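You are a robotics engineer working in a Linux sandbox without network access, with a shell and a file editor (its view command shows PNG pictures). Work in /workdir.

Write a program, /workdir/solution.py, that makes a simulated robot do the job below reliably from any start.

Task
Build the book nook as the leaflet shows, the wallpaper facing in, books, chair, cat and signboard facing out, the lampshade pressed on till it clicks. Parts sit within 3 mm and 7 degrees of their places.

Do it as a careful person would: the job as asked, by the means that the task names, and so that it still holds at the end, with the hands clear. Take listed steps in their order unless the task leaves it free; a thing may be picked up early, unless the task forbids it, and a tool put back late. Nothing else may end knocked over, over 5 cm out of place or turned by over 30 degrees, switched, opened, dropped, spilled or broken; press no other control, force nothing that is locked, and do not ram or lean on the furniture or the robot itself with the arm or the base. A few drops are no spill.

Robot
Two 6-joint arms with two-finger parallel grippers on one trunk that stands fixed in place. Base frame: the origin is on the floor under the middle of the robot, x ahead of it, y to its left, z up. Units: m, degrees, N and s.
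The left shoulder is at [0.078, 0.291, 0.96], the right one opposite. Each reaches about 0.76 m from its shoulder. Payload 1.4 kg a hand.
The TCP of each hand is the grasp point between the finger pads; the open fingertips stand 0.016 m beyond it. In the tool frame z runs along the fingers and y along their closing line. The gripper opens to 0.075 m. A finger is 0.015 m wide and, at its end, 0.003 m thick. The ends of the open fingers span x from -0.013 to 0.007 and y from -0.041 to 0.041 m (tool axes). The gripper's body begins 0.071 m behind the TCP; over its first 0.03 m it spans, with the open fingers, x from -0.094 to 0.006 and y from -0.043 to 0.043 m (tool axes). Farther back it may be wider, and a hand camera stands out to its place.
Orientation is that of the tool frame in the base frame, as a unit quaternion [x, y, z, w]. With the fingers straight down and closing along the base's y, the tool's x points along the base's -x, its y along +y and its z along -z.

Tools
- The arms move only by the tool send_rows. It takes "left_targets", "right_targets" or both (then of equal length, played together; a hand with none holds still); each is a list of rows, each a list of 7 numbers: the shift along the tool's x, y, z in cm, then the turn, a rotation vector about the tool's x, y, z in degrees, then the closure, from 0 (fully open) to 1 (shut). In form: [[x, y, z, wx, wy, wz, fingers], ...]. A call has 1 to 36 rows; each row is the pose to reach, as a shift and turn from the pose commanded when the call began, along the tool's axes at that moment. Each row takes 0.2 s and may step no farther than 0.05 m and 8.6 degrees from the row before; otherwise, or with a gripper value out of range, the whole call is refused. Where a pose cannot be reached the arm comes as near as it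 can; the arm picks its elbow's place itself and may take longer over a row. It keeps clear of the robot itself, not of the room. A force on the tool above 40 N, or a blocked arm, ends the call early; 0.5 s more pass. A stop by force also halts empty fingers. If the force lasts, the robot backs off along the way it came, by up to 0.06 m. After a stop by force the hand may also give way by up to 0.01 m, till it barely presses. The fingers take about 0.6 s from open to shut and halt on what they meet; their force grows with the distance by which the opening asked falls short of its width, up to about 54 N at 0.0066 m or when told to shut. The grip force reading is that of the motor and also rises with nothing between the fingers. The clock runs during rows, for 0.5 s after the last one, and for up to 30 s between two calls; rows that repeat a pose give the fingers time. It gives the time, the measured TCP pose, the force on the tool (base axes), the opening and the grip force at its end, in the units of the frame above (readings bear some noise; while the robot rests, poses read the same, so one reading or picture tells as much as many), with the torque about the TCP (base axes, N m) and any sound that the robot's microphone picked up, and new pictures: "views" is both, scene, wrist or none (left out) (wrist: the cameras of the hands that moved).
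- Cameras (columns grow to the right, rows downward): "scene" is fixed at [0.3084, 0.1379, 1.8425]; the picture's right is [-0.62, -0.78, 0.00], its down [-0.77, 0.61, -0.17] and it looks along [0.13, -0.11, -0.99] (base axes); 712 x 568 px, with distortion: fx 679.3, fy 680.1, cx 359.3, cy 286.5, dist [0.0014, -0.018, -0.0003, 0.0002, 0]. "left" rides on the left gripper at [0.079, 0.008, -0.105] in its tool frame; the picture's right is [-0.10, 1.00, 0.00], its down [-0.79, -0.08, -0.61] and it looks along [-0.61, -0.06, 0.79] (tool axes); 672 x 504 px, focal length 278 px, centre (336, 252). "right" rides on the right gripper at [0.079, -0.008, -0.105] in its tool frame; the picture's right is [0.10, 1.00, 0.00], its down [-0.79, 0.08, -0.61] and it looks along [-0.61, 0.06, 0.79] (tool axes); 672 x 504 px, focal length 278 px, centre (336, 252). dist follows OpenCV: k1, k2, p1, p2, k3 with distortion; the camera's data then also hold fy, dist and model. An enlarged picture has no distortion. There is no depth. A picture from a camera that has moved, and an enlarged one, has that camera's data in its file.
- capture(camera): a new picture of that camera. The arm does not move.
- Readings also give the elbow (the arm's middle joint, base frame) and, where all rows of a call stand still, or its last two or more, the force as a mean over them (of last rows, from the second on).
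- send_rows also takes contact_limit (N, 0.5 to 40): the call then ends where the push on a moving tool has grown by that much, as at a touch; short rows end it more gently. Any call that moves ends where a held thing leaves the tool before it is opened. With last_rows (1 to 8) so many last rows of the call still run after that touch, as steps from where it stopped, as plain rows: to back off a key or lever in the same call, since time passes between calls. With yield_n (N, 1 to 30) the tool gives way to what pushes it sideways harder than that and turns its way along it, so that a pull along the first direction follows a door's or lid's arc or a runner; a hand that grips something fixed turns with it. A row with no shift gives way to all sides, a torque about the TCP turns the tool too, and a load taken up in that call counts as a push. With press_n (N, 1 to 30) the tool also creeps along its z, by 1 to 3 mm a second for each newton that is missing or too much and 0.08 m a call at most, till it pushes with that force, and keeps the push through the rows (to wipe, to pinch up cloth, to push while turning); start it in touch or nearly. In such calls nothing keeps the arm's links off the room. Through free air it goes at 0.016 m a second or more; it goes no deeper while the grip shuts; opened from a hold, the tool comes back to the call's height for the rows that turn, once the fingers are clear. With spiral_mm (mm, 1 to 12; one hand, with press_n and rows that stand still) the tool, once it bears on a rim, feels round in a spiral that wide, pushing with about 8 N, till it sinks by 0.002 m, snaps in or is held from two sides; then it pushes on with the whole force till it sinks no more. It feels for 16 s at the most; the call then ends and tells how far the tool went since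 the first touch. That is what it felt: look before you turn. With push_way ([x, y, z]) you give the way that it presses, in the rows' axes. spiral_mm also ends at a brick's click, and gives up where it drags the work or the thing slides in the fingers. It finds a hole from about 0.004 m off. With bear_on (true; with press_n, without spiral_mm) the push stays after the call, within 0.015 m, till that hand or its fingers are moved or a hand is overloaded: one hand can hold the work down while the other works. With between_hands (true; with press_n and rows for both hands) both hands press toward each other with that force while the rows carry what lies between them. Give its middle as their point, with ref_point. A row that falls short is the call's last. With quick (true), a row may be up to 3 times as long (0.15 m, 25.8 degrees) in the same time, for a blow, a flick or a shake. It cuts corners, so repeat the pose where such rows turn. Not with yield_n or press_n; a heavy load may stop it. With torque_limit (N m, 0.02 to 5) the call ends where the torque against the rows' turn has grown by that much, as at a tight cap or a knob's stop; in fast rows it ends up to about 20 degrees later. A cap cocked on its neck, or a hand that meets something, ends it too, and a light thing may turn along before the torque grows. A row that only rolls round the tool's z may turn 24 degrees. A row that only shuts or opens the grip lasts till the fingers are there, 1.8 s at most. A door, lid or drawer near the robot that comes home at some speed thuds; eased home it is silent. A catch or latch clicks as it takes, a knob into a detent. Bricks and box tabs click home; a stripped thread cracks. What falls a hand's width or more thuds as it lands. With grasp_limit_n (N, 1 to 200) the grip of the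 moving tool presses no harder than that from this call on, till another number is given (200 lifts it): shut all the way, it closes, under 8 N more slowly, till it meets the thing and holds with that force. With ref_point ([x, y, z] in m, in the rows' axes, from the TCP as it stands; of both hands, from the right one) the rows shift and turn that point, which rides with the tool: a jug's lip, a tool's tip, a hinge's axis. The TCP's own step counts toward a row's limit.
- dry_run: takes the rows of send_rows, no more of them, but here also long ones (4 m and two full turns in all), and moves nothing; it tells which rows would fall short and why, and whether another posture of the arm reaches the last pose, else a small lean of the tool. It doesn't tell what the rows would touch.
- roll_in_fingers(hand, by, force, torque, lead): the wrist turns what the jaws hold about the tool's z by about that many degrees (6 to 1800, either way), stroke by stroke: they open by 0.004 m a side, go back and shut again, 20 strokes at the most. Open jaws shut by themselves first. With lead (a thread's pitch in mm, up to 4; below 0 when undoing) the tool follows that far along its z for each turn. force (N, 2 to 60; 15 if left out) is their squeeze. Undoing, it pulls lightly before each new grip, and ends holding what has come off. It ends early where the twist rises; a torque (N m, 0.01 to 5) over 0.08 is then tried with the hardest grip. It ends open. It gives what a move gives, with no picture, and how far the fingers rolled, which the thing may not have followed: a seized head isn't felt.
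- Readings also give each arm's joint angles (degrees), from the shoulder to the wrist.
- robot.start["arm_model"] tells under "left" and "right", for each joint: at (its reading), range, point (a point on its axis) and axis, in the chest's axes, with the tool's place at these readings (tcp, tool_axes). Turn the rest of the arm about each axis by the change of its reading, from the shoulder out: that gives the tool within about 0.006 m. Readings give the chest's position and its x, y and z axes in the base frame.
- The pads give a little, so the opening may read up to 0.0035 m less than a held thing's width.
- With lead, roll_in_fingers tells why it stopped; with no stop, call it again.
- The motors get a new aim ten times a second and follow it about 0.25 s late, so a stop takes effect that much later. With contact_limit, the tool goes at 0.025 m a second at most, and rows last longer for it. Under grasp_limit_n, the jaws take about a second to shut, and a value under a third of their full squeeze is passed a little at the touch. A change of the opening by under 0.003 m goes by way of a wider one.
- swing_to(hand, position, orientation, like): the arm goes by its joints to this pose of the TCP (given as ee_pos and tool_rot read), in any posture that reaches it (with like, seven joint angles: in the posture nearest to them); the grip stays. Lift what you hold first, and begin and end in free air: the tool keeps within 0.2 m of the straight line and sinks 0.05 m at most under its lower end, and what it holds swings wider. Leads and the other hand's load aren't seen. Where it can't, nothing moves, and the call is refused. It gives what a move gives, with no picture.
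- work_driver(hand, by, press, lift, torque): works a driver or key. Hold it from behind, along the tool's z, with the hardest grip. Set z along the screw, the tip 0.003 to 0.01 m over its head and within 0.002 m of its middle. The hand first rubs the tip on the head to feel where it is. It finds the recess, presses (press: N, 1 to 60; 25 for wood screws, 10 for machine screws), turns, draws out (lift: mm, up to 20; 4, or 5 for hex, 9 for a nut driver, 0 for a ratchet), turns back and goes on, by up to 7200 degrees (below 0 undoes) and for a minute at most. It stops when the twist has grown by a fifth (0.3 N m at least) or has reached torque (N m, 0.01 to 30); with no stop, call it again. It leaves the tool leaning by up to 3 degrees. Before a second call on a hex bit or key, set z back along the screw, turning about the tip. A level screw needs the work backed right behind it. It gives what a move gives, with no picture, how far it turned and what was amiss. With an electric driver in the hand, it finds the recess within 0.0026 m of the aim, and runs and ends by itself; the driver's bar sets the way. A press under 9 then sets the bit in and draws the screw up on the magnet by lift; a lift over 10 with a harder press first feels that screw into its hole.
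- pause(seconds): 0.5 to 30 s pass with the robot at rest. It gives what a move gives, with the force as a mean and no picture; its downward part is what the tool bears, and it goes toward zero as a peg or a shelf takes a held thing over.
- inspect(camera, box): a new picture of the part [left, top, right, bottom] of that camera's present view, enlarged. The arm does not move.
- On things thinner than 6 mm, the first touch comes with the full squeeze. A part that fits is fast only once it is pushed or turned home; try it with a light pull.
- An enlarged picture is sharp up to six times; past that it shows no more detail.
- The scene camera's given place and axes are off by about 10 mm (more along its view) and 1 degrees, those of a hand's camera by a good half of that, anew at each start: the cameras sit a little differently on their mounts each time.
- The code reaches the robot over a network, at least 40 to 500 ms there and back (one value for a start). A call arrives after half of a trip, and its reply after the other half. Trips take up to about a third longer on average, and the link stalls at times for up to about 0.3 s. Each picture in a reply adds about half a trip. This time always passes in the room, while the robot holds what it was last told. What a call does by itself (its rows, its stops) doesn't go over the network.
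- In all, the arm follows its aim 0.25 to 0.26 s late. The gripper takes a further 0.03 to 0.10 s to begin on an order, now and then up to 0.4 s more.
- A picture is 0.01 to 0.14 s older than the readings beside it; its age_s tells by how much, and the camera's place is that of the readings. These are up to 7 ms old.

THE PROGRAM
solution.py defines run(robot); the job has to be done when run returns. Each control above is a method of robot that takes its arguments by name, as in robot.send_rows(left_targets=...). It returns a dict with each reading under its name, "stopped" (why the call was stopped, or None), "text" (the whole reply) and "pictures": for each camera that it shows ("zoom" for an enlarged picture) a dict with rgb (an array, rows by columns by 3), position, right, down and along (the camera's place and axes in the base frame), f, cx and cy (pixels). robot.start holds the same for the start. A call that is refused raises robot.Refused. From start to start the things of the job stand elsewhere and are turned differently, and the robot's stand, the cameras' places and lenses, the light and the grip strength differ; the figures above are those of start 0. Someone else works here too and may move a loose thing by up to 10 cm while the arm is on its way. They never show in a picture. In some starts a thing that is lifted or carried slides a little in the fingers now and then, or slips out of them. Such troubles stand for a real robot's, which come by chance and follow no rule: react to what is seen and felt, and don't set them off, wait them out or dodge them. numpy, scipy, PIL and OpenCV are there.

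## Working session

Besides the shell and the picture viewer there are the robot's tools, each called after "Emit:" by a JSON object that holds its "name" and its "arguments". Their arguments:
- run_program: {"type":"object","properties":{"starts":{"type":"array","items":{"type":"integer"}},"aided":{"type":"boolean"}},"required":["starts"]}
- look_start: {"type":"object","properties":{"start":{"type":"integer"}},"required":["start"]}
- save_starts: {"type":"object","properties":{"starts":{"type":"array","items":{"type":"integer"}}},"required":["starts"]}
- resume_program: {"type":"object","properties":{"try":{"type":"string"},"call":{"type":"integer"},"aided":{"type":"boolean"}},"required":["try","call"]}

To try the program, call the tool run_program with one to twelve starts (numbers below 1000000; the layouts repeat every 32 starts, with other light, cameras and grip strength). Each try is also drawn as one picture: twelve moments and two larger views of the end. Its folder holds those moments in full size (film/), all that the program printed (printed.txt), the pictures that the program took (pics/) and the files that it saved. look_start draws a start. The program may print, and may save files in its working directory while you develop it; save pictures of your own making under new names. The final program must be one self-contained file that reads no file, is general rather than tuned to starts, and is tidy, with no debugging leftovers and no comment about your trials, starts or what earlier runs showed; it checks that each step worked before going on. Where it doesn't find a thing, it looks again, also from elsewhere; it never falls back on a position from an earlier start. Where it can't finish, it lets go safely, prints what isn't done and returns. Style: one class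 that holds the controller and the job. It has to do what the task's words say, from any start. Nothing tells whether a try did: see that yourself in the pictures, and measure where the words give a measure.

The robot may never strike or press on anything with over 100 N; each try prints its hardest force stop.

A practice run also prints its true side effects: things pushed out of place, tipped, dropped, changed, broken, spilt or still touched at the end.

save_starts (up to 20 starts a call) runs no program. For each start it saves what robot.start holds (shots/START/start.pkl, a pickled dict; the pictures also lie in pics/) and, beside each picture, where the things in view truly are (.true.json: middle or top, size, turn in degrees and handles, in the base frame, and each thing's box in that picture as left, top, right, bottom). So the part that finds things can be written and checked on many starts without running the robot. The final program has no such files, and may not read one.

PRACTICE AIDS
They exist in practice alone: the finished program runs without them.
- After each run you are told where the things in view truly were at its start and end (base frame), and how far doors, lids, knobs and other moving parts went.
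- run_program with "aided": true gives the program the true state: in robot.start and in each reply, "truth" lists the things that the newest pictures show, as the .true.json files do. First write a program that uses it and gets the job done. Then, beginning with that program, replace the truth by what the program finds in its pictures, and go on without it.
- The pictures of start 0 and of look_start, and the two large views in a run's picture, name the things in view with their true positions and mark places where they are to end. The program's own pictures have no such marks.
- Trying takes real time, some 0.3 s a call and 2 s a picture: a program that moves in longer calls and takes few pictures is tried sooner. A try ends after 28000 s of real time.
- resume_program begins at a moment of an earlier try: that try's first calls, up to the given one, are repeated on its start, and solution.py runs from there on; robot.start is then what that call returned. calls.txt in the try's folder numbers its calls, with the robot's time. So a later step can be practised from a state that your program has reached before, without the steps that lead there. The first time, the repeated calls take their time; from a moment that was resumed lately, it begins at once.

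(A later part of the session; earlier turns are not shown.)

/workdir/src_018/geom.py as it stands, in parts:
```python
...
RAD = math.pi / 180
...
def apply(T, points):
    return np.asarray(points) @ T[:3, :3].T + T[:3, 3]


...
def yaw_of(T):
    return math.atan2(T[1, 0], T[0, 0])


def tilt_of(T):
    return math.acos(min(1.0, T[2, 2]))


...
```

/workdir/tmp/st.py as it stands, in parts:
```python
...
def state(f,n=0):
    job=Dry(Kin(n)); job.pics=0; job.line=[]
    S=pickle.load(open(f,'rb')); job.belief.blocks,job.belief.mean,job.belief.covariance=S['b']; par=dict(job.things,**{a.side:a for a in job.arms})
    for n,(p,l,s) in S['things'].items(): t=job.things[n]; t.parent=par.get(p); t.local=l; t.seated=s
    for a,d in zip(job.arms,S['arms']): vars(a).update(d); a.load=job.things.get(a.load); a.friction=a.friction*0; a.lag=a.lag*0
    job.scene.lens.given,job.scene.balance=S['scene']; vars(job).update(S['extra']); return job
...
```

Emit:
{"name": "run_program", "arguments": {"starts": [33,38,43,35]}}

```text
start 33: the program ran to its end; ended at 668 s after 354 calls; force stops 0; side effects: nook clock is still touched; picture: runs/026_start33/film.png
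truly, at the start (base frame, m): model floor middle [0.587, -0.024, 0.75], turned -175.0 degrees; model bookshelf middle [0.547, -0.266, 0.757], turned 98.0 degrees; model bookshelf middle [0.644, -0.391, 0.757], turned -79.0 degrees; model bookshelf middle [0.425, -0.265, 0.757], turned 107.0 degrees; model armchair middle [0.542, -0.163, 0.761], turned 114.0 degrees; model pot plant middle [0.559, -0.369, 0.752], turned 11.0 degrees; model lamp stand middle [0.443, -0.183, 0.773], turned -131.0 degrees; model footstool middle [0.391, -0.207, 0.747], turned -74.0 degrees; model table leg middle [0.427, -0.412, 0.754], turned -176.0 degrees; model table disc middle [0.42, -0.359, 0.747], turned -32.0 degrees; model teapot middle [0.49, -0.347, 0.748], turned -160.0 degrees; model window wall middle [0.659, 0.217, 0.809], turned -92.0 degrees; model picture wall middle [0.617, 0.218, 0.813], turned -92.0 degrees; model clock wall middle [0.575, 0.22, 0.813], turned -92.0 degrees; model signboard middle [0.452, 0.286, 0.762], turned -80.0 degrees; model railing middle [0.471, 0.182, 0.762], turned -80.0 degrees
truly, at the end (base frame, m): model floor middle [0.428, -0.031, 0.75], turned -85.0 degrees; model bookshelf middle [0.547, -0.266, 0.757], turned 98.0 degrees; model bookshelf middle [0.644, -0.391, 0.757], turned -79.0 degrees; model bookshelf middle [0.425, -0.265, 0.757], turned 107.0 degrees; model armchair middle [0.542, -0.163, 0.761], turned 114.0 degrees; model pot plant middle [0.559, -0.369, 0.752], turned 11.0 degrees; model lamp stand middle [0.443, -0.183, 0.773], turned -131.0 degrees; model footstool middle [0.391, -0.207, 0.747], turned -74.0 degrees; model table leg middle [0.427, -0.412, 0.754], turned -176.0 degrees; model table disc middle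 [0.42, -0.359, 0.747], turned -32.0 degrees; model teapot middle [0.49, -0.347, 0.748], turned -160.0 degrees; model window wall middle [0.492, -0.025, 0.811], turned -85.0 degrees; model picture wall middle [0.421, 0.043, 0.814], turned 5.0 degrees; model clock wall middle [0.446, -0.104, 0.876], turned -176.0 degrees; model signboard middle [0.451, 0.286, 0.762], turned -80.0 degrees; model railing middle [0.371, -0.074, 0.763], turned -85.0 degrees
Trouble: the clock wall does not go into its seat
Trouble: there is no free way for the left hand
Trouble: there is no free way for the left hand
Trouble: there is no free way for the left hand
Not done: clock wall, back beam, front beam, signboard.
seated 4

start 38: the program ran to its end; ended at 789 s after 343 calls; force stops 0; side effects: none; picture: runs/026_start38/film.png
truly, at the start (base frame, m): model floor middle [0.569, 0.15, 0.75], turned -101.0 degrees; model bookshelf middle [0.657, -0.154, 0.757], turned -16.0 degrees; model bookshelf middle [0.676, 0.003, 0.757], turned 145.0 degrees; model bookshelf middle [0.571, -0.003, 0.757], turned 8.0 degrees; model armchair middle [0.527, -0.144, 0.761], turned -106.0 degrees; model pot plant middle [0.693, 0.159, 0.752], turned 43.0 degrees; model lamp stand middle [0.49, 0.005, 0.773], turned -150.0 degrees; model footstool middle [0.384, -0.152, 0.747], turned 35.0 degrees; model table leg middle [0.445, -0.223, 0.754], turned -63.0 degrees; model table disc middle [0.435, 0.002, 0.747], turned 84.0 degrees; model teapot middle [0.469, -0.084, 0.748], turned -158.0 degrees; model window wall middle [0.612, 0.435, 0.809], turned -65.0 degrees; model picture wall middle [0.574, 0.417, 0.813], turned -65.0 degrees; model clock wall middle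 [0.536, 0.399, 0.813], turned -65.0 degrees; model signboard middle [0.432, 0.516, 0.762], turned -88.0 degrees; model railing middle [0.435, 0.41, 0.762], turned -88.0 degrees
truly, at the end (base frame, m): model floor middle [0.441, 0.178, 0.75], turned -90.0 degrees; model bookshelf middle [0.657, -0.154, 0.757], turned -16.0 degrees; model bookshelf middle [0.676, 0.003, 0.757], turned 145.0 degrees; model bookshelf middle [0.571, -0.003, 0.757], turned 8.0 degrees; model armchair middle [0.527, -0.144, 0.761], turned -106.0 degrees; model pot plant middle [0.693, 0.159, 0.752], turned 43.0 degrees; model lamp stand middle [0.49, 0.005, 0.773], turned -150.0 degrees; model footstool middle [0.384, -0.152, 0.747], turned 35.0 degrees; model table leg middle [0.445, -0.223, 0.754], turned -63.0 degrees; model table disc middle [0.435, 0.002, 0.747], turned 84.0 degrees; model teapot middle [0.469, -0.084, 0.748], turned -158.0 degrees; model window wall middle [0.505, 0.177, 0.811], turned -90.0 degrees; model picture wall middle [0.441, 0.253, 0.814], turned 0.0 degrees; model clock wall middle [0.44, 0.102, 0.815], turned 180.0 degrees; model signboard middle [0.395, 0.178, 0.892], turned -91.0 degrees; model railing middle [0.381, 0.14, 0.763], turned -90.0 degrees
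Trouble: the wall rack is not where it was
Trouble: the signboard has moved
The book nook is built.
seated 8

start 43: the program ran to its end; ended at 701 s after 333 calls; force stops 0; side effects: none; picture: runs/026_start43/film.png
truly, at the start (base frame, m): model floor middle [0.553, 0.11, 0.75], turned -91.0 degrees; model bookshelf middle [0.672, 0.285, 0.757], turned 95.0 degrees; model bookshelf middle [0.683, 0.176, 0.757], turned -116.0 degrees; model bookshelf middle [0.519, -0.17, 0.757], turned 102.0 degrees; model armchair middle [0.682, 0.065, 0.761], turned -6.0 degrees; model pot plant middle [0.455, 0.004, 0.752], turned -7.0 degrees; model lamp stand middle [0.592, -0.198, 0.773], turned 28.0 degrees; model footstool middle [0.499, -0.256, 0.747], turned -55.0 degrees; model table leg middle [0.456, -0.096, 0.754], turned -116.0 degrees; model table disc middle [0.431, -0.044, 0.747], turned 89.0 degrees; model teapot middle [0.464, -0.192, 0.748], turned -57.0 degrees; model window wall middle [0.582, 0.301, 0.809], turned -95.0 degrees; model picture wall middle [0.54, 0.305, 0.813], turned -95.0 degrees; model clock wall middle [0.498, 0.309, 0.813], turned -95.0 degrees; model signboard middle [0.393, 0.448, 0.762], turned -89.0 degrees; model railing middle [0.394, 0.342, 0.762], turned -89.0 degrees
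truly, at the end (base frame, m): model floor middle [0.443, 0.121, 0.75], turned -91.0 degrees; model bookshelf middle [0.672, 0.285, 0.757], turned 95.0 degrees; model bookshelf middle [0.683, 0.176, 0.757], turned -116.0 degrees; model bookshelf middle [0.519, -0.17, 0.757], turned 102.0 degrees; model armchair middle [0.682, 0.065, 0.761], turned -6.0 degrees; model pot plant middle [0.455, 0.004, 0.752], turned -7.0 degrees; model lamp stand middle [0.592, -0.198, 0.773], turned 28.0 degrees; model footstool middle [0.499, -0.256, 0.747], turned -55.0 degrees; model table leg middle [0.456, -0.096, 0.754], turned -116.0 degrees; model table disc middle [0.431, -0.044, 0.747], turned 89.0 degrees; model teapot middle [0.464, -0.192, 0.748], turned -57.0 degrees; model window wall middle [0.503, 0.12, 0.81], turned -91.0 degrees; model picture wall middle [0.444, 0.197, 0.814], turned -1.0 degrees; model clock wall middle [0.441, 0.046, 0.815], turned 179.0 degrees; model signboard middle [0.397, 0.122, 0.892], turned -91.0 degrees; model railing middle [0.382, 0.085, 0.763], turned -91.0 degrees
The book nook is built.
seated 8

start 35: the program ran to its end; ended at 385 s after 181 calls; force stops 3, the hardest at 40 N; side effects: none; picture: runs/026_start35/film.png
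truly, at the start (base frame, m): model floor middle [0.477, 0.1, 0.75], turned -179.0 degrees; model bookshelf middle [0.474, -0.067, 0.757], turned -17.0 degrees; model bookshelf middle [0.416, -0.155, 0.757], turned -95.0 degrees; model bookshelf middle [0.308, -0.284, 0.757], turned 78.0 degrees; model armchair middle [0.341, -0.161, 0.761], turned -56.0 degrees; model pot plant middle [0.566, -0.046, 0.752], turned -138.0 degrees; model lamp stand middle [0.27, -0.102, 0.773], turned 2.0 degrees; model footstool middle [0.389, -0.094, 0.747], turned -132.0 degrees; model table leg middle [0.542, -0.11, 0.754], turned -16.0 degrees; model table disc middle [0.505, -0.304, 0.747], turned -46.0 degrees; model teapot middle [0.608, 0.017, 0.748], turned 125.0 degrees; model window wall middle [0.518, 0.323, 0.809], turned -78.0 degrees; model picture wall middle [0.477, 0.314, 0.813], turned -78.0 degrees; model clock wall middle [0.436, 0.306, 0.813], turned -78.0 degrees; model signboard middle [0.332, 0.373, 0.762], turned -91.0 degrees; model railing middle [0.33, 0.267, 0.762], turned -91.0 degrees
truly, at the end (base frame, m): model floor middle [0.487, 0.102, 0.75], turned 180.0 degrees; model bookshelf middle [0.474, -0.067, 0.757], turned -17.0 degrees; model bookshelf middle [0.416, -0.155, 0.757], turned -95.0 degrees; model bookshelf middle [0.308, -0.284, 0.757], turned 78.0 degrees; model armchair middle [0.341, -0.161, 0.761], turned -56.0 degrees; model pot plant middle [0.566, -0.046, 0.752], turned -138.0 degrees; model lamp stand middle [0.27, -0.102, 0.773], turned 2.0 degrees; model footstool middle [0.389, -0.094, 0.747], turned -132.0 degrees; model table leg middle [0.542, -0.11, 0.754], turned -16.0 degrees; model table disc middle [0.505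, -0.304, 0.747], turned -46.0 degrees; model teapot middle [0.608, 0.017, 0.748], turned 125.0 degrees; model window wall middle [0.487, 0.042, 0.81], turned 180.0 degrees; model picture wall middle [0.625, 0.36, 0.808], turned -1.0 degrees; model clock wall middle [0.436, 0.306, 0.813], turned -78.0 degrees; model signboard middle [0.332, 0.373, 0.762], turned -92.0 degrees; model railing middle [0.45, 0.163, 0.763], turned 180.0 degrees
Trouble: the left arm stopped: stopped in row 4 (left hand): the force on the tool passed its limit at 40 N (the readings are from after the stop); the commanded pose is now the measured one
Trouble: the left arm stopped: stopped in row 5 (left hand): the force on the tool passed its limit at 40 N (the readings are from after the stop); the commanded pose is now the measured one
Trouble: the left arm stopped: stopped in row 5 (left hand): the force on the tool passed its limit at 40 N (the readings are from after the stop); the commanded pose is now the measured one
Not done: picture wall, clock wall, back beam, front beam, signboard.
seated 3
```

View /workdir/runs/026_start38/film.png

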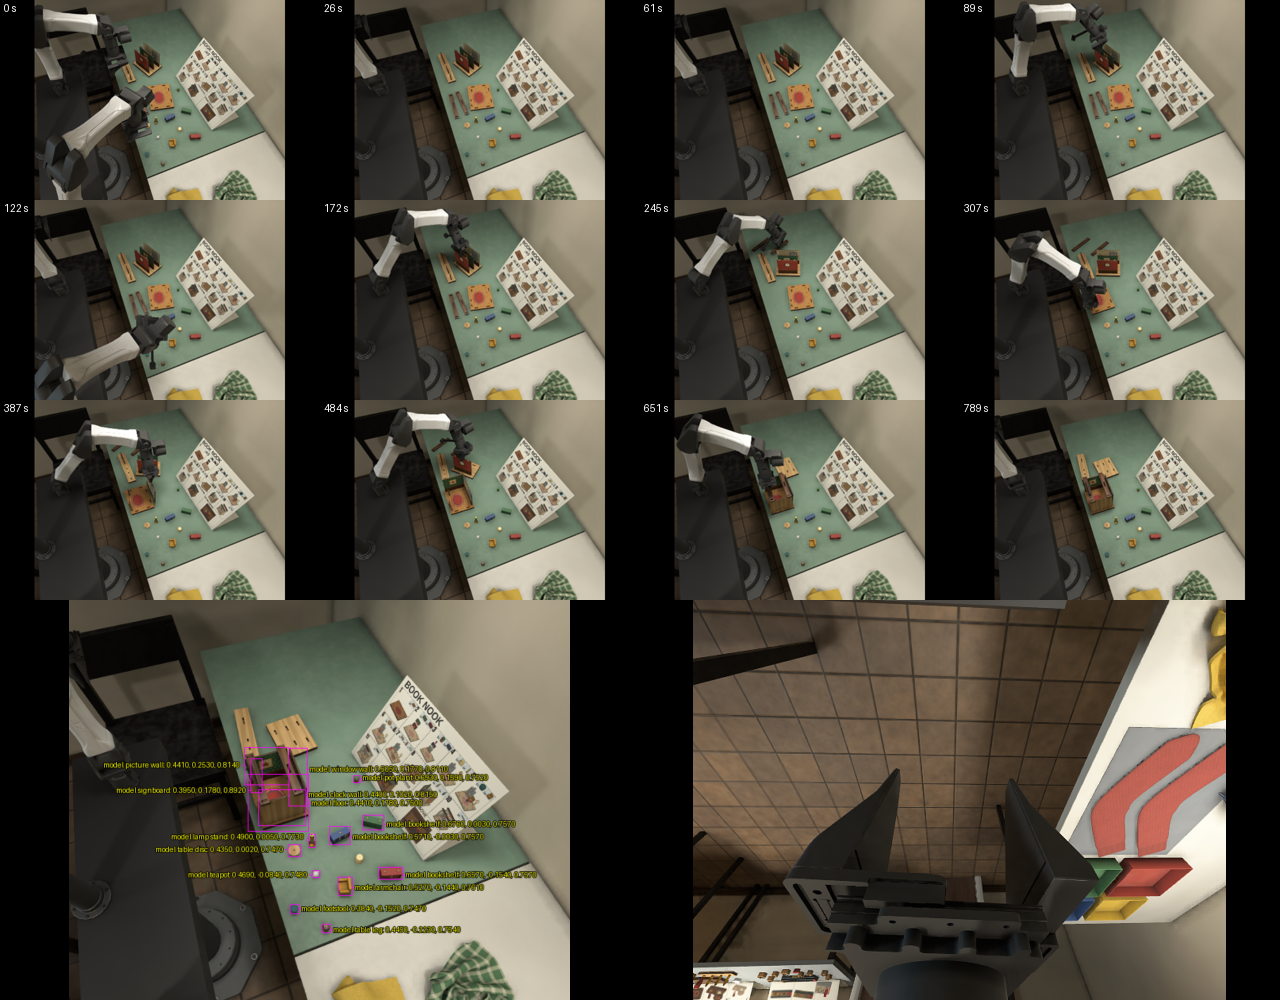

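```bash
cd /workdir; cat tmp/sum.py; cat tmp/l.sh; cat tmp/p.py; python3 tmp/sum.py 026 33 35; ls runs/026_start38 | grep -v '^p[0-9]' | head -40
```

```text
# compact summary of runs: python3 tmp/sum.py 018 [starts]
import sys,glob,re
for d in sorted(glob.glob(f'/workdir/runs/{sys.argv[1]}_start*')):
    n=d.split('start')[1]
    if sys.argv[2:] and n not in sys.argv[2:]: continue
    out=[]; L=open(d+'/log.txt').read().split('\n'); looks=0
    for i,l in enumerate(L):
        s=l.strip()
        if s.startswith('> mount'): looks=0
        if s.startswith('look'): looks+=1
        m=re.search(r' c(\d+)',s); c=m.group(1) if m else ''
        if s.startswith('APPROVE'):
            nm=re.match(r'APPROVE p\d+ (.*?) (True|False)',s); out.append(f'{nm.group(1)[:7]}:{looks}'+('' if nm.group(2)=='True' else ' NOT'+s[nm.end():]))
        elif s.startswith('!!'): out.append('!'+re.sub(r' t\d+','',s[11:]).replace('the ','').replace('; commanded pose is now measured one',''))
        elif s.startswith('> slide'): out.append('slide '+s.split()[2]+'@'+c)
        elif s.startswith('> take'): last=s.split()[3]
        elif s.startswith('> set_down'): out.append('stow '+last)
        elif s.startswith('call') and 'heard' in s and 'snap' not in s: out.append('HEARD'+s[4:60])
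        elif s.startswith('Traceback'):
            e=[x.strip() for x in L[i:] if x.strip()]; k=next((j for j,x in enumerate(e) if x.startswith('END')),len(e))
            if 'Trouble' not in e[k-1]: out.append('EXC '+' / '.join([x.split(', ')[-1] for x in e[:k] if x.startswith('File')][-3:])+' '+e[k-1][:70])
        elif s.startswith('END'): out.append(s[:30])
    print(n,' | '.join(out))
#!/bin/bash
# log lines around pictures: tmp/l.sh RUN START P1 P2
awk -v a=$3 -v b=$4 '{if(match($0,/(fit|look) p[0-9]+/)){split(substr($0,RSTART,RLENGTH),x," p");p=x[2]+0} if(p>=a&&p<=b)print}' /workdir/runs/$1_start$2/log.txt | sed 's/^ *//; s/  */ /g; s/\[ /[/g' | cut -c1-${5:-150}
# montage of overlay pictures: python3 tmp/p.py RUN 33/168 36/48 ...
import sys,cv2,numpy as np
run=sys.argv[1]; ims=[]
for a in sys.argv[2:]:
    s,n=a.split('/'); im=cv2.resize(cv2.imread(f'/workdir/runs/{run}_start{s}/p{int(n):03d}.jpg'),(560,420),interpolation=cv2.INTER_AREA); cv2.putText(im,a,(4,16),0,.55,(0,255,255),2); ims.append(im)
c=3 if len(ims)>4 or len(ims)==3 else 2
while len(ims)%c: ims.append(0*ims[0])
cv2.imwrite('/workdir/tmp/a.png',np.vstack([np.hstack(ims[i:i+c]) for i in range(0,len(ims),c)]))
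33 slide wall@50 | stow front | stow back | slide floor@99 | railing:5 | cat:3 | window :3 | picture:3 | slide wall@210 | slide wall@230 | !clock wall does not go into its seat c352 p139 | !there is no free way for left hand c353 p139 | !there is no free way for left hand c354 p139 | stow clock | !there is no free way for left hand c354 p139 | END t668 c354 p139 cpu160 ['cl
35 stow back | railing:6 | cat:4 | window :5 | !left arm stopped: stopped in row 4 (left hand): force on tool passed its limit at 40 N (readings are from after stop) c170 p77 | !left arm stopped: stopped in row 5 (left hand): force on tool passed its limit at 40 N (readings are from after stop) c171 p77 | !left arm stopped: stopped in row 5 (left hand): force on tool passed its limit at 40 N (readings are from after stop) c172 p77 | stow picture | END t385 c181 p79 cpu93 ['pict
calls.txt
end.pkl
film
film.png
fits.pkl
last.pkl
log.txt
pics
printed.txt
s0054.pkl
s0072.pkl
s0086.pkl
s0101.pkl
s0122.pkl
s0142.pkl
s0160.pkl
s0178.pkl
s0195.pkl
s0215.pkl
s0239.pkl
s0260.pkl
s0281.pkl
s0319.pkl
s0324.pkl
sends.pkl
solution.py
```

```bash
cd /workdir; python3 tmp/sum.py 026 38 43; grep -n -A400 'slide wall' runs/026_start33/log.txt | grep -v ' fit ' | tail -48 | cut -c1-190
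```

```text
38 slide wall@54 | stow front | stow back | slide floor@101 | railing:4 | cat:3 | window :3 | picture:3 | slide wall@195 | slide wall@215 | !wall rack is not where it was c233 p102 | clock w:4 | back be:4 | front b:9 | !signboard has moved c321 p135 | signboa:3 | END t789 c343 p143 cpu165 []
43 slide wall@52 | stow front | stow back | slide floor@98 | railing:5 | cat:3 | window :4 | picture:3 | slide wall@201 | clock w:3 | back be:6 | front b:8 | signboa:5 | END t701 c333 p135 cpu159 []
274-  > take left clock wall lean 22.5 head 0 skew 0 [565.2 222.1 754.5 -32.7] t414 c210 cpu101
290-  > let_go t436 c227 cpu105
293:> slide wall rack [571.  237.2 755.  -97.4] [ 584.   236.5  755.  -112.4] t440 c230 cpu106
294-  > take left clock wall lean -7.5 head 0 skew 0 [529.6 242.6 754.9 -97.4] t440 c230 cpu107
310-  > let_go t460 c244 cpu111
313-> take left clock wall lean 47 head 180 skew 0 [ 529.3  255.9  754.7 -111.2] t464 c247 cpu112
321-> mount clock wall gap 4.1 in hand [ -76.     0.4  -82.5  -71.1    0.1 -164.1] t479 c254 cpu114
327-    look p107 clock wall before [ 2.   3.7 23.9 -0.4  1.5 -0.4] after [ 2.4  2.2 20.5 -1.4  7.1 -1.6]
332-    look p108 clock wall before [ 2.4 -1.5 12.9 -6.3 -0.5 -0. ] after [ 3.2 -0.4 11.  -6.2 -0.9  0. ]
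337-    look p109 clock wall before [ 1.7 -1.9 12.9 -6.6 -0.5 -0. ] after [ 2.5 -1.6 10.4 -6.6 -0.7 -0.2]
342-    look p110 clock wall before [ 0.9 -0.5 12.3 -6.4 -0.5  0. ] after [ 1.6 -0.  10.6 -6.4 -0.6 -0.3]
347-    look p111 clock wall before [ 0.7 -0.6 10.8 -0.   0.1 -0.4] after [ 0.1 -0.5  9.9 -0.2 -0.4 -0.5]
352-    look p112 clock wall before [ 3.6 -2.5 10.9 -6.6 -0.9 -0. ] after [ 3.7 -2.1 10.1 -6.7 -0.8 -0.1]
357-    look p113 clock wall before [-0.  -1.  11.6 -6.3 -0.2 -0. ] after [ 1.2 -0.9 10.4 -6.5 -0.3 -0.1]
362-    look p114 clock wall before [ 1.1 -1.9 11.8 -7.  -0.5 -0.3] after [ 1.5 -2.  10.2 -7.  -0.6 -0.3]
367-    look p115 clock wall before [ 1.5 -1.7 10.5 -0.5  0.1 -0.4] after [ 1.  -2.7  9.9 -0.8 -0.  -0.6]
372-    look p116 clock wall before [ 4.2 -3.  10.4 -6.7 -0.7 -0.4] after [ 4.8 -2.5  9.9 -6.8 -0.7 -0.5]
377-    look p117 clock wall before [ 1.9 -2.2 11.4 -6.9 -0.5 -0.3] after [ 3.2 -2.1 10.  -6.9 -0.6 -0.3]
382-    look p118 clock wall before [-0.2 -1.1 11.6 -6.7 -0.2 -0.1] after [-0.2 -2.3 10.2 -6.9 -0.3 -0.1]
387-    look p119 clock wall before [ 0.1 -0.3 10.  -0.2  0.2 -0.1] after [-0.5 -0.9  9.7 -0.4 -0.1 -0.2]
392-    look p120 clock wall before [ 4.7 -1.8 10.1 -6.8 -0.6  0.1] after [ 5.  -1.9  9.8 -6.8 -0.5 -0. ]
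397-    look p121 clock wall before [ 3.4 -2.7 10.9 -6.7 -0.4  0. ] after [ 5.2 -2.3  9.7 -6.7 -0.4 -0.2]
402-    look p122 clock wall before [ 3.2 -1.9 11.2 -6.7 -0.7 -0. ] after [ 3.6 -2.3  9.7 -6.8 -0.8 -0.1]
407-    look p123 clock wall before [ 1.9 -1.3 11.3 -0.7  0.1 -0.3] after [ 1.4 -2.  11.2 -0.9 -0.2 -0.3]
412-    look p124 clock wall before [ 0.4 -2.1  9.5 -6.5 -0.7  0. ] after [ 0.4 -2.1  9.5 -6.5 -0.7  0. ]
417-    look p125 clock wall before [-0.1 -2.  10.6 -6.8 -0.5  0. ] after [ 0.5 -2.   9.6 -6.8 -0.5 -0.2]
422-    look p126 clock wall before [-1.4 -2.1 11.  -6.6 -0.1  0.1] after [-0.6 -2.1  9.9 -6.7 -0.2 -0.1]
427-    look p127 clock wall before [-2.1 -1.1  9.4 -0.2  0.  -0.3] after [-1.8 -1.2  9.5 -0.4  0.  -0.4]
432-    look p128 clock wall before [ 0.6 -1.9 10.8 -6.7 -0.6 -0. ] after [-0.1 -2.  10.8 -6.6 -0.6  0.1]
437-    look p129 clock wall before [ 2.2 -2.  10.9 -6.7 -0.5 -0.1] after [ 2.6 -2.2  9.8 -6.8 -0.6 -0.1]
442-    look p130 clock wall before [ 0.4 -2.2 10.3 -6.8 -0.4  0. ] after [ 1.1 -2.2  9.7 -6.9 -0.4 -0.2]
447-    look p131 clock wall before [ 0.2 -0.1  9.2 -0.3 -0.  -0.6] after [-0.2 -0.8  9.5 -0.5 -0.  -0.7]
452-    look p132 clock wall before [ 3.7 -2.2  9.7 -7.2 -0.4  0.2] after [ 3.3 -1.7 10.1 -7.1 -0.3  0.1]
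457-    look p133 clock wall before [ 4.5 -2.2 10.8 -6.8 -0.5 -0. ] after [ 4.9 -2.1  9.7 -6.9 -0.5 -0.2]
462-    look p134 clock wall before [ 2.  -2.9 10.5 -7.  -0.3  0.1] after [ 3.  -2.5  9.7 -7.1 -0.4 -0. ]
467-    look p135 clock wall before [ 3.3 -0.3  8.9 -0.3  0.1 -0.4] after [ 2.1 -1.2  9.5 -0.3  0.2 -0.4]
473-    look p136 clock wall before [ 1.5 -3.4  9.3 -6.9 -1.  -0.4] after [ 1.7 -3.   9.4 -6.8 -1.2 -0.1]
478-    look p137 clock wall before [ 0.2 -3.9 10.3 -7.  -0.8 -0.1] after [ 1.4 -3.3  9.7 -7.  -0.9 -0.3]
483-    look p138 clock wall before [ 0.5 -3.6 11.  -7.  -0.7 -0.1] after [ 1.2 -3.3 10.1 -6.9 -0.7 -0.3]
488-    look p139 clock wall before [-1.7 -0.3  9.2 -0.7 -0.3 -1.1] after [-2.2 -0.5  9.1 -0.8 -0.7 -1. ]
489-!! TROUBLE the clock wall does not go into its seat t662 c352 p139
490-> review t663 c353 cpu150
491-!! TROUBLE there is no free way for the left hand t663 c353 p139
492-> review t668 c354 cpu153
493-!! TROUBLE there is no free way for the left hand t668 c354 p139
494-> set_down [ 370. -320.  749.   90.] 308 t668 c354 cpu156
495-!! TROUBLE there is no free way for the left hand t668 c354 p139
496-END t668 c354 p139 cpu160 ['clock wall', 'back beam', 'front beam', 'signboard']
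```

```bash
cd /workdir; tail -45 runs/026_start35/log.txt | cut -c1-200
```

```text
      fit p71 l window wall 0.79 n290 d [-0.8 -0.5 -0.5 -0.1 -0.3  0.3] sd [1.3 1.  1.1 2.5 0.3 0.5] 0.2s
      fit p71 l floor 0.86 n472 d [-0.29  0.13  0.07 -0.01 -0.05 -0.08] sd [0.31 0.41 0.26 0.1  0.1  0.11] 0.2s
      fit p71 l picture wall 0.81 n90 d [ 0.02  0.02 -0.03  0.04  0.    0.01] sd [0.5 0.4 0.2 0.2 0.3 0.3] 0.1s
    look p71 picture wall before [-1.4  1.4 16.5 -6.3  0.4  0.4] after [-1.5  0.3 15.7 -6.5  0.5  0.4]
      fit p72 l window wall 0.81 n373 d [ 1.8  1.6  0.   0.1  0.1 -0.2] sd [1.6 1.2 1.2 0.2 0.3 0.3] 0.1s
      fit p72 l floor 0.89 n479 d [-0.5   0.19 -0.22  0.19  0.   -0.24] sd [0.32 0.37 0.27 0.11 0.11 0.15] 0.2s
      fit p72 l picture wall 0.77 n88 d [-0.03 -0.27  0.12 -0.15  0.08 -0.01] sd [0.5 0.4 0.2 0.2 0.3 0.3] 0.1s
      fit p72 l picture wall 0.44 n142 d [ 3.2  9.  -2.  -0.1 -6.2  1.7] sd [2.6 2.5 2.5 6.  6.  3. ] 0.1s
    look p72 picture wall before [-0.  -2.7  8.  -0.1  0.   0.4] after [-0.9 -0.9  8.8 -0.1  0.3  0.7]
      fit p73 l window wall 0.81 n345 d [-2.   0.7  1.3  0.1  0.2  0.2] sd [1.3 1.  1.1 0.2 0.2 0.2] 0.1s
      fit p73 l floor 0.86 n462 d [-0.31 -0.12  0.05  0.07 -0.16 -0.07] sd [0.29 0.37 0.26 0.11 0.1  0.11] 0.2s
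      fit p73 l picture wall 0.77 n90 d [-0.01  0.   -0.    0.05  0.06 -0.03] sd [0.5 0.3 0.2 0.2 0.3 0.3] 0.1s
      fit p73 l picture wall 0.29 n88 d [ 0.1 -0.2 -0.4 -4.8  1.5  3.2] sd [2.6 2.5 2.5 6.  6.  3. ] 0.2s
    look p73 picture wall before [-1.3  0.9 11.2 -6.3  0.   0.2] after [-2.8 -2.1  8.8 -6.9  0.4  0.2]
      fit p74 l window wall 0.34 n284 d [ 1.5 -0.7 -6.4 -0.2 -0.8  0.2] sd [1.2 0.9 1.1 0.1 0.2 0.2] 0.1s
      fit p74 l window wall 0.78 n309 d [11.7 -1.5 -6.4 -0.3 -2.1 -0.3] sd [1.3 1.  1.1 2.5 0.3 0.5] 0.1s
      fit p74 l floor 0.88 n449 d [ 0.7  0.1 -0.3 -0.  -0.3  0.1] sd [0.5 0.5 0.3 0.1 0.1 0.1] 0.1s
      fit p74 l picture wall 0.80 n89 d [ 0.02 -0.07  0.02 -0.01  0.   -0.  ] sd [0.5 0.3 0.2 0.2 0.3 0.3] 0.1s
      fit p74 l picture wall 0.81 n89 d [ 1.  -0.4  0.  -0.   0.2 -0.1] sd [2.6 2.5 2.5 6.  6.  3. ] 0.1s
    look p74 picture wall before [ 1.2  0.2 11.7 -6.5  0.1  0.2] after [ 3.7 10.6 20.3 -4.5 -0.4  0. ]
      fit p75 l window wall 0.83 n354 d [-0.7  0.2  0.9 -0.   0.1 -0. ] sd [1.3 1.  1.1 0.2 0.3 0.2] 0.1s
      fit p75 l floor 0.85 n462 d [ 0.04 -0.13  0.08 -0.04 -0.05 -0.03] sd [0.34 0.42 0.29 0.11 0.11 0.12] 0.2s
      fit p75 l picture wall 0.75 n88 d [-0.02  0.08  0.04  0.06 -0.02 -0.  ] sd [0.49 0.31 0.2  0.22 0.26 0.28] 0.1s
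      fit p75 l picture wall 0.67 n93 d [-0.   5.  -0.5  0.   1.2  0.1] sd [2.5 2.5 2.5 6.  6.  3. ] 0.2s
    look p75 picture wall before [ 1.1  1.4 13.2 -6.3 -0.1 -0.1] after [ 0.4  2.8 12.7 -6.3 -0.1  0.2]
      fit p76 l window wall 0.81 n374 d [ 2.5  1.1  0.2  0.1  0.1 -0.3] sd [1.5 1.2 1.2 0.2 0.3 0.3] 0.1s
      fit p76 l floor 0.88 n483 d [-0.02 -0.07 -0.11  0.03 -0.06 -0.16] sd [0.34 0.41 0.28 0.12 0.11 0.16] 0.2s
      fit p76 l picture wall 0.81 n89 d [-0.02 -0.16  0.05 -0.17  0.12  0.05] sd [0.5  0.31 0.2  0.22 0.27 0.27] 0.1s
    look p76 picture wall before [ 0.5 -4.7  8.4 -0.5  0.   0.3] after [ 0.3 -1.5  9.  -0.4  0.2  0.7]
      fit p77 l window wall 0.80 n369 d [-1.5  0.4  1.3  0.   0.2  0.2] sd [1.3 1.  1.1 0.2 0.2 0.2] 0.1s
      fit p77 l floor 0.84 n469 d [ 0.1  -0.2   0.06 -0.01 -0.17  0.02] sd [0.31 0.39 0.27 0.11 0.1  0.12] 0.1s
      fit p77 l picture wall 0.75 n92 d [ 0.06  0.03  0.04  0.07  0.05 -0.02] sd [0.5 0.3 0.2 0.2 0.3 0.3] 0.1s
      fit p77 l picture wall 0.79 n90 d [ 0.9  0.1 -0.5  0.2  1.   0.1] sd [2.6 2.5 2.5 6.  6.  3. ] 0.2s
    look p77 picture wall before [-1.  -2.1 10.7 -6.7  0.2  0. ] after [-2.1 -2.8  9.4 -6.9  0.4  0.1]
      call 170 stopped in row 4 (left hand): the force on the tool passed its limit at 40 N (the readings are from after the stop); the commanded pose is now the measured one ['stopped in row 4 (left 
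!! TROUBLE the left arm stopped: stopped in row 4 (left hand): the force on the tool passed its limit at 40 N (the readings are from after the stop); the commanded pose is now the measured one t359 c1
      call 171 stopped in row 5 (left hand): the force on the tool passed its limit at 40 N (the readings are from after the stop); the commanded pose is now the measured one ['stopped in row 5 (left 
!! TROUBLE the left arm stopped: stopped in row 5 (left hand): the force on the tool passed its limit at 40 N (the readings are from after the stop); the commanded pose is now the measured one t361 c1
      call 172 stopped in row 5 (left hand): the force on the tool passed its limit at 40 N (the readings are from after the stop); the commanded pose is now the measured one ['stopped in row 5 (left 
!! TROUBLE the left arm stopped: stopped in row 5 (left hand): the force on the tool passed its limit at 40 N (the readings are from after the stop); the commanded pose is now the measured one t363 c1
> set_down [280. 490. 749.  60.] 544 t363 c172 cpu93
      fit p78 l picture wall 1.00 n108 d [-0.07  0.21 -0.   -0.04  0.11  0.25] sd [0.45 0.3  0.2  0.22 0.26 0.26] 0.1s
  > let_go t375 c177 cpu93
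      fit p79 l picture wall 0.97 n132 d [-0.5  1.5  1.2  0.4  0.   0.4] sd [2.5 2.8 1.5 0.2 0.2 2. ] 0.2s
END t385 c181 p79 cpu93 ['picture wall', 'clock wall', 'back beam', 'front beam', 'signboard']
```

```bash
cd /workdir; python3 tmp/p.py 026 33/107 33/110 33/111 35/71 35/72 35/77; tmp/l.sh 026 33 107 112 170
```

```text
fit p107 l window wall 0.98 n449 d [-0. 1.1 1.6 0.1 -0.2 0.3] sd [1.5 1.2 1.3 0.2 0.2 0.2] 0.2s
fit p107 l picture wall 0.93 n53 d [0. 0.7 0.3 0.2 0. 0. ] sd [0.48 0.31 0.31 0.14 0.16 0.13] 0.1s
fit p107 l floor 0.96 n513 d [-0. -0.6 0.1 0. 0.1 -0.1] sd [0.22 0.31 0.23 0.1 0.09 0.11] 0.2s
fit p107 l clock wall 0.77 n86 d [-0.8 -1.7 0.3 -1. 0.6 -0.2] sd [0.7 0.4 0.5 0.2 0.6 0.4] 0.1s
fit p107 l clock wall 0.91 n97 d [-0.3 -1.7 -2.3 -0.9 5.7 -1.1] sd [2.6 2.5 2.5 6. 6. 3. ] 0.2s
look p107 clock wall before [2. 3.7 23.9 -0.4 1.5 -0.4] after [2.4 2.2 20.5 -1.4 7.1 -1.6]
fit p108 l window wall 0.97 n446 d [-0.5 1.3 2.1 0.2 -0.1 0.2] sd [1.4 1.1 1.3 0.2 0.2 0.2] 0.2s
fit p108 l picture wall 0.98 n49 d [-0.1 0.25 0.31 0.07 0.01 -0.04] sd [0.45 0.28 0.29 0.12 0.15 0.13] 0.1s
fit p108 l floor 0.97 n501 d [-0.13 -0.45 0.15 0.01 0.03 -0.16] sd [0.22 0.3 0.24 0.1 0.09 0.1 ] 0.2s
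fit p108 l clock wall 0.84 n102 d [0.35 0.16 -0.35 0.15 -0.24 -0.01] sd [1.1 0.3 0.3 0.2 0.3 0.2] 0.1s
look p108 clock wall before [2.4 -1.5 12.9 -6.3 -0.5 -0. ] after [3.2 -0.4 11. -6.2 -0.9 0. ]
fit p109 l window wall 0.95 n444 d [-0.2 0.7 2.3 0.1 -0.2 0.1] sd [1.3 0.9 1.2 0.2 0.2 0.2] 0.2s
fit p109 l picture wall 0.92 n16 d [0.06 -0.11 -0.23 -0.02 0.02 0.01] sd [0.44 0.26 0.28 0.12 0.15 0.12] 0.1s
fit p109 l floor 0.96 n496 d [0.38 -0.3 0.04 0.03 -0.15 0.07] sd [0.23 0.3 0.26 0.1 0.09 0.1 ] 0.2s
fit p109 l clock wall 0.87 n95 d [0.21 0.2 -0.11 0.16 -0.05 0.01] sd [0.8 0.2 0.2 0.2 0.3 0.2] 0.1s
look p109 clock wall before [1.7 -1.9 12.9 -6.6 -0.5 -0. ] after [2.5 -1.6 10.4 -6.6 -0.7 -0.2]
fit p110 l window wall 0.94 n451 d [-0.6 0.9 1.9 0.1 -0.1 0. ] sd [1.2 0.9 1.2 0.2 0.2 0.1] 0.1s
fit p110 l picture wall 0.94 n27 d [0.03 -0.19 -0.21 -0.05 0.02 0.01] sd [0.43 0.26 0.28 0.12 0.15 0.12] 0.1s
fit p110 l floor 0.96 n510 d [0.19 -0.25 0.09 0.05 -0.06 0.01] sd [0.21 0.29 0.23 0.09 0.08 0.09] 0.2s
fit p110 l clock wall 0.87 n96 d [0.28 0.15 -0.09 0.07 -0.06 -0.04] sd [0.7 0.2 0.2 0.2 0.3 0.2] 0.1s
look p110 clock wall before [0.9 -0.5 12.3 -6.4 -0.5 0. ] after [1.6 -0. 10.6 -6.4 -0.6 -0.3]
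fit p111 l window wall 0.96 n409 d [-0. -0.3 1.4 0.1 -0.1 -0.1] sd [1.7 1.3 1.4 0.2 0.2 0.3] 0.2s
fit p111 l picture wall 0.90 n12 d [0.07 -0.12 -0.25 -0.02 0.02 0.01] sd [0.45 0.27 0.29 0.12 0.15 0.15] 0.1s
fit p111 l floor 0.97 n495 d [0.37 -0.15 -0.02 0.07 -0.12 0.08] sd [0.24 0.31 0.26 0.1 0.1 0.13] 0.2s
fit p111 l clock wall 0.89 n97 d [0.07 -0.1 -0.09 -0.13 -0.37 -0.09] sd [0.6 0.2 0.2 0.2 0.2 0.2] 0.1s
look p111 clock wall before [0.7 -0.6 10.8 -0. 0.1 -0.4] after [0.1 -0.5 9.9 -0.2 -0.4 -0.5]
fit p112 l window wall 0.95 n441 d [0.1 0.4 1. 0.1 -0.1 -0. ] sd [1.4 1.1 1.2 0.2 0.2 0.2] 0.1s
fit p112 l picture wall 0.98 n49 d [-0.26 -0.14 -0.17 -0.05 0.08 0.03] sd [0.44 0.26 0.28 0.12 0.15 0.13] 0.1s
fit p112 l floor 0.96 n512 d [0.18 -0.08 0.06 0.03 -0.05 0.04] sd [0.21 0.29 0.23 0.1 0.09 0.11] 0.2s
fit p112 l clock wall 0.87 n97 d [0.11 0.07 0.03 0.09 0.12 0.05] sd [0.6 0.2 0.2 0.2 0.2 0.1] 0.1s
look p112 clock wall before [3.6 -2.5 10.9 -6.6 -0.9 -0. ] after [3.7 -2.1 10.1 -6.7 -0.8 -0.1]
```

View /workdir/tmp/a.png

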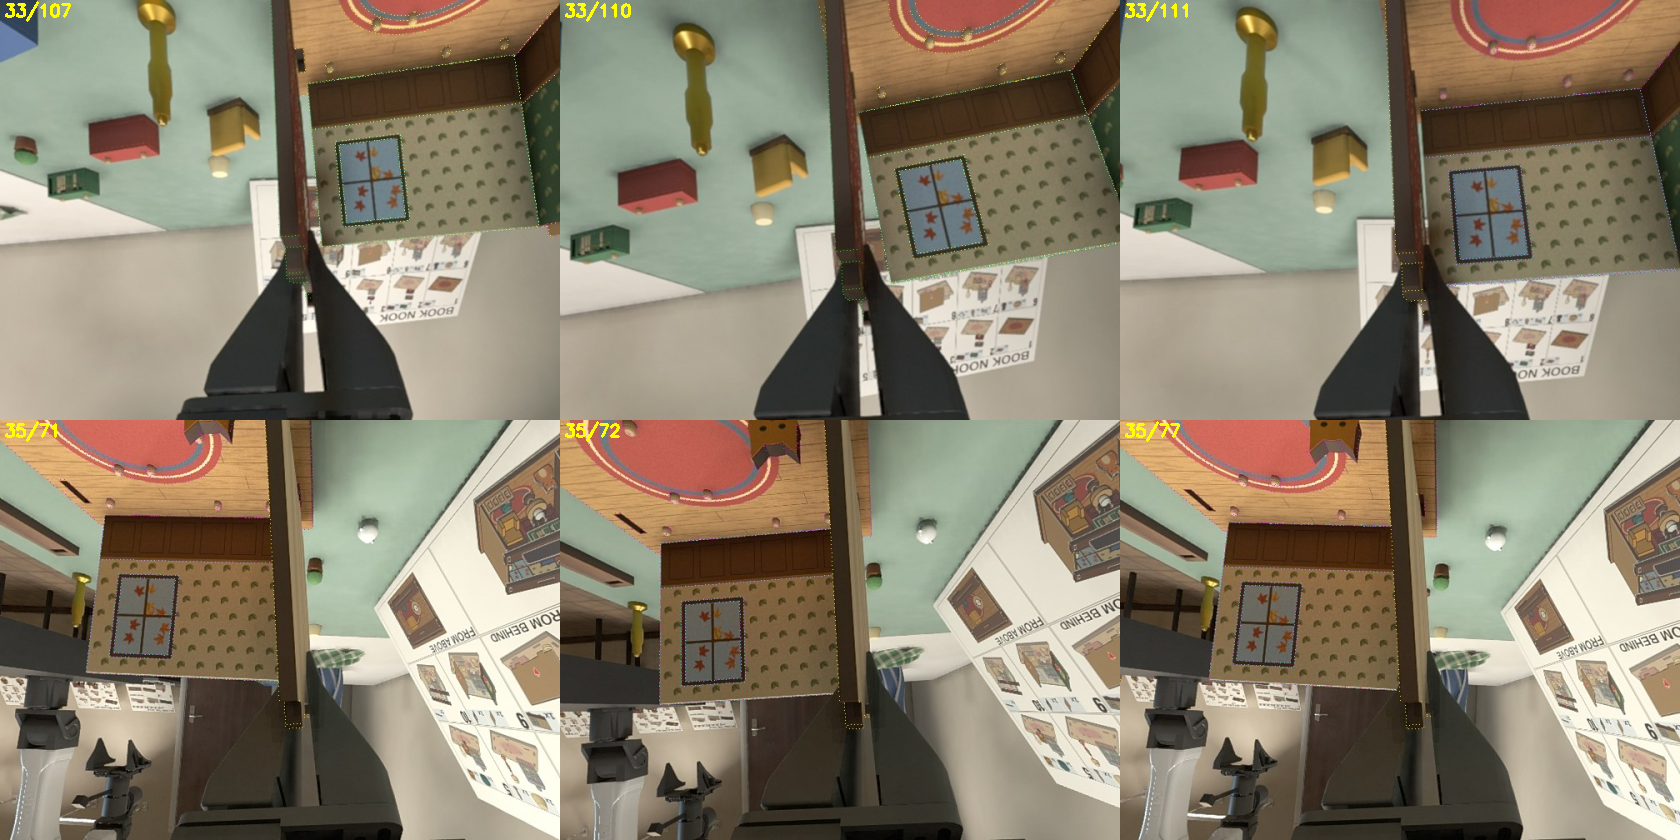

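```bash
cd /workdir; cat tmp/st.py; cat tmp/pkg.sh; cat > tmp/q1.py <<'E'
exec(open('/workdir/tmp/st.py').read())
for s in (33,35,38,43):
    job=state(f'/workdir/runs/026_start{s}/last.pkl')
    for n in ('floor','window wall','picture wall','clock wall','signboard','railing'):
        t=job.things[n]; m=apply(t.pose,(t.shape.low+t.shape.high)/2)
        print(s,n,np.round(m*1e3,1),round(yaw_of(t.pose)/RAD,1),round(tilt_of(t.pose)/RAD,1))
E
tmp/pkg.sh tmp/q1.py; tmp/l.sh 026 33 103 106 200
```

```text
# load a saved state into a dry job
exec(open('/workdir/tmp/dry.py').read().split("if __name__")[0])
def state(f,n=0):
    job=Dry(Kin(n)); job.pics=0; job.line=[]
    S=pickle.load(open(f,'rb')); job.belief.blocks,job.belief.mean,job.belief.covariance=S['b']; par=dict(job.things,**{a.side:a for a in job.arms})
    for n,(p,l,s) in S['things'].items(): t=job.things[n]; t.parent=par.get(p); t.local=l; t.seated=s
    for a,d in zip(job.arms,S['arms']): vars(a).update(d); a.load=job.things.get(a.load); a.friction=a.friction*0; a.lag=a.lag*0
    job.scene.lens.given,job.scene.balance=S['scene']; vars(job).update(S['extra']); return job
def top(job,out='/workdir/tmp/a.png'):
    im=np.full((650,1200,3),255,np.uint8); P=lambda p:np.int32(np.c_[(0.7-p[:,1])*1000,(0.85-p[:,0])*1000])
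    cv2.polylines(im,[P(job.mat)],True,(0,160,0))
    for t in job.things.values():
        if t.known: o=P(footprint(t.body)); cv2.polylines(im,[o],True,(0,0,0)); cv2.putText(im,t.name[:9],tuple(o.mean(0).astype(int)),0,.35,(0,0,200))
    cv2.imwrite(out,im); return im
#!/bin/bash
# run a python script over numbers on two cores
s=$1; shift; echo "$@" | tr ' ' '\n' | OMP_NUM_THREADS=1 OPENBLAS_NUM_THREADS=1 xargs -P2 -n1 python3 $s
33 floor [421.7 -26.1 750.9] -83.8 0.1
33 window wall [486.1 -18.5 811.2] -83.5 4.5
33 picture wall [413.4  48.6 815.7] 6.2 0.2
33 clock wall [431.5 -98.3 875.5] -174.8 2.2
33 signboard [441.4 290.9 763.2] -79.0 0.0
33 railing [365.9 -70.2 764.8] -83.8 0.3
35 floor [465.1 105.1 750. ] -178.3 0.1
35 window wall [466.2  45.4 810.9] -178.2 0.2
35 picture wall [608.4 370.1 808.6] 0.3 0.0
35 clock wall [419.3 311.2 813.9] -77.3 0.1
35 signboard [315.4 376.3 763. ] -90.5 0.0
35 railing [425.  163.9 763.8] -178.6 0.2
38 floor [439.4 170.3 750.3] -91.4 0.2
38 window wall [503.2 169.  811. ] -91.2 4.1
38 picture wall [441.  245.8 814.7] -1.2 0.2
38 clock wall [438.3  95.6 814.5] 178.8 0.5
38 signboard [394.3 171.3 892.9] -91.8 0.2
38 railing [378.3 134.  764.3] -91.3 0.4
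43 floor [444.2 120.7 750.7] -91.0 0.1
43 window wall [504.  119.7 811.5] -90.9 0.1
43 picture wall [444.9 196.  814.8] -0.9 0.2
43 clock wall [443.3  45.9 815.8] 179.0 0.2
43 signboard [398.8 121.7 893.3] -91.3 0.2
43 railing [383.4  84.  764.6] -91.1 0.3
fit p103 l clock wall 0.98 n154 d [0.7 -2.3 -0.7 -0.5 0.1 0.2] sd [2.9 2.5 1.2 1. 1. 2. ] 0.3s
fit p103 l wall rack 0.95 n300 d [-0.39 0.32 -0.13 0.19 0.23 -0.13] sd [0.8 0.8 0.8 0.2 0.2 0.3] 0.2s
> take left clock wall lean 47 head 180 skew 0 [529.3 255.9 754.7 -111.2] t464 c247 cpu112
fit p104 l clock wall 0.97 n118 d [-1. 2.1 -0.6 0.4 0.2 0. ] sd [1.6 1.6 1.2 0.3 0.2 0.3] 0.1s
fit p104 l wall rack 0.99 n234 d [-0.41 0.1 -0.43 -0.03 -0.01 -0.11] sd [0.7 0.3 0.4 0.1 0.1 0.1] 0.1s
fit p104 l clock wall 0.97 n121 d [-0.06 0.07 0.02 0.06 0.04 0.02] sd [0.35 0.24 0.22 0.12 0.11 0.09] 0.1s
fit p105 l clock wall 0.99 n91 d [0.5 0.9 -0.3 0.1 -0. -0.1] sd [0.9 1.3 1.1 0.3 0.1 0.1] 0.1s
fit p105 l wall rack 0.98 n212 d [-0.8 0. -0.2 -0.1 -0. -0.1] sd [0.8 0.2 0.3 0.1 0.1 0.1] 0.1s
fit p105 l clock wall 0.98 n89 d [0.06 0.03 0.01 -0. -0.01 -0.02] sd [0.36 0.17 0.18 0.08 0.1 0.09] 0.1s
fit p106 l clock wall 0.97 n101 d [0.2 -0.4 -0.1 0.4 0.2 1.1] sd [0.8 1.1 0.8 0.9 1.2 0.9] 0.2s
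> mount clock wall gap 4.1 in hand [-76. 0.4 -82.5 -71.1 0.1 -164.1] t479 c254 cpu114
```

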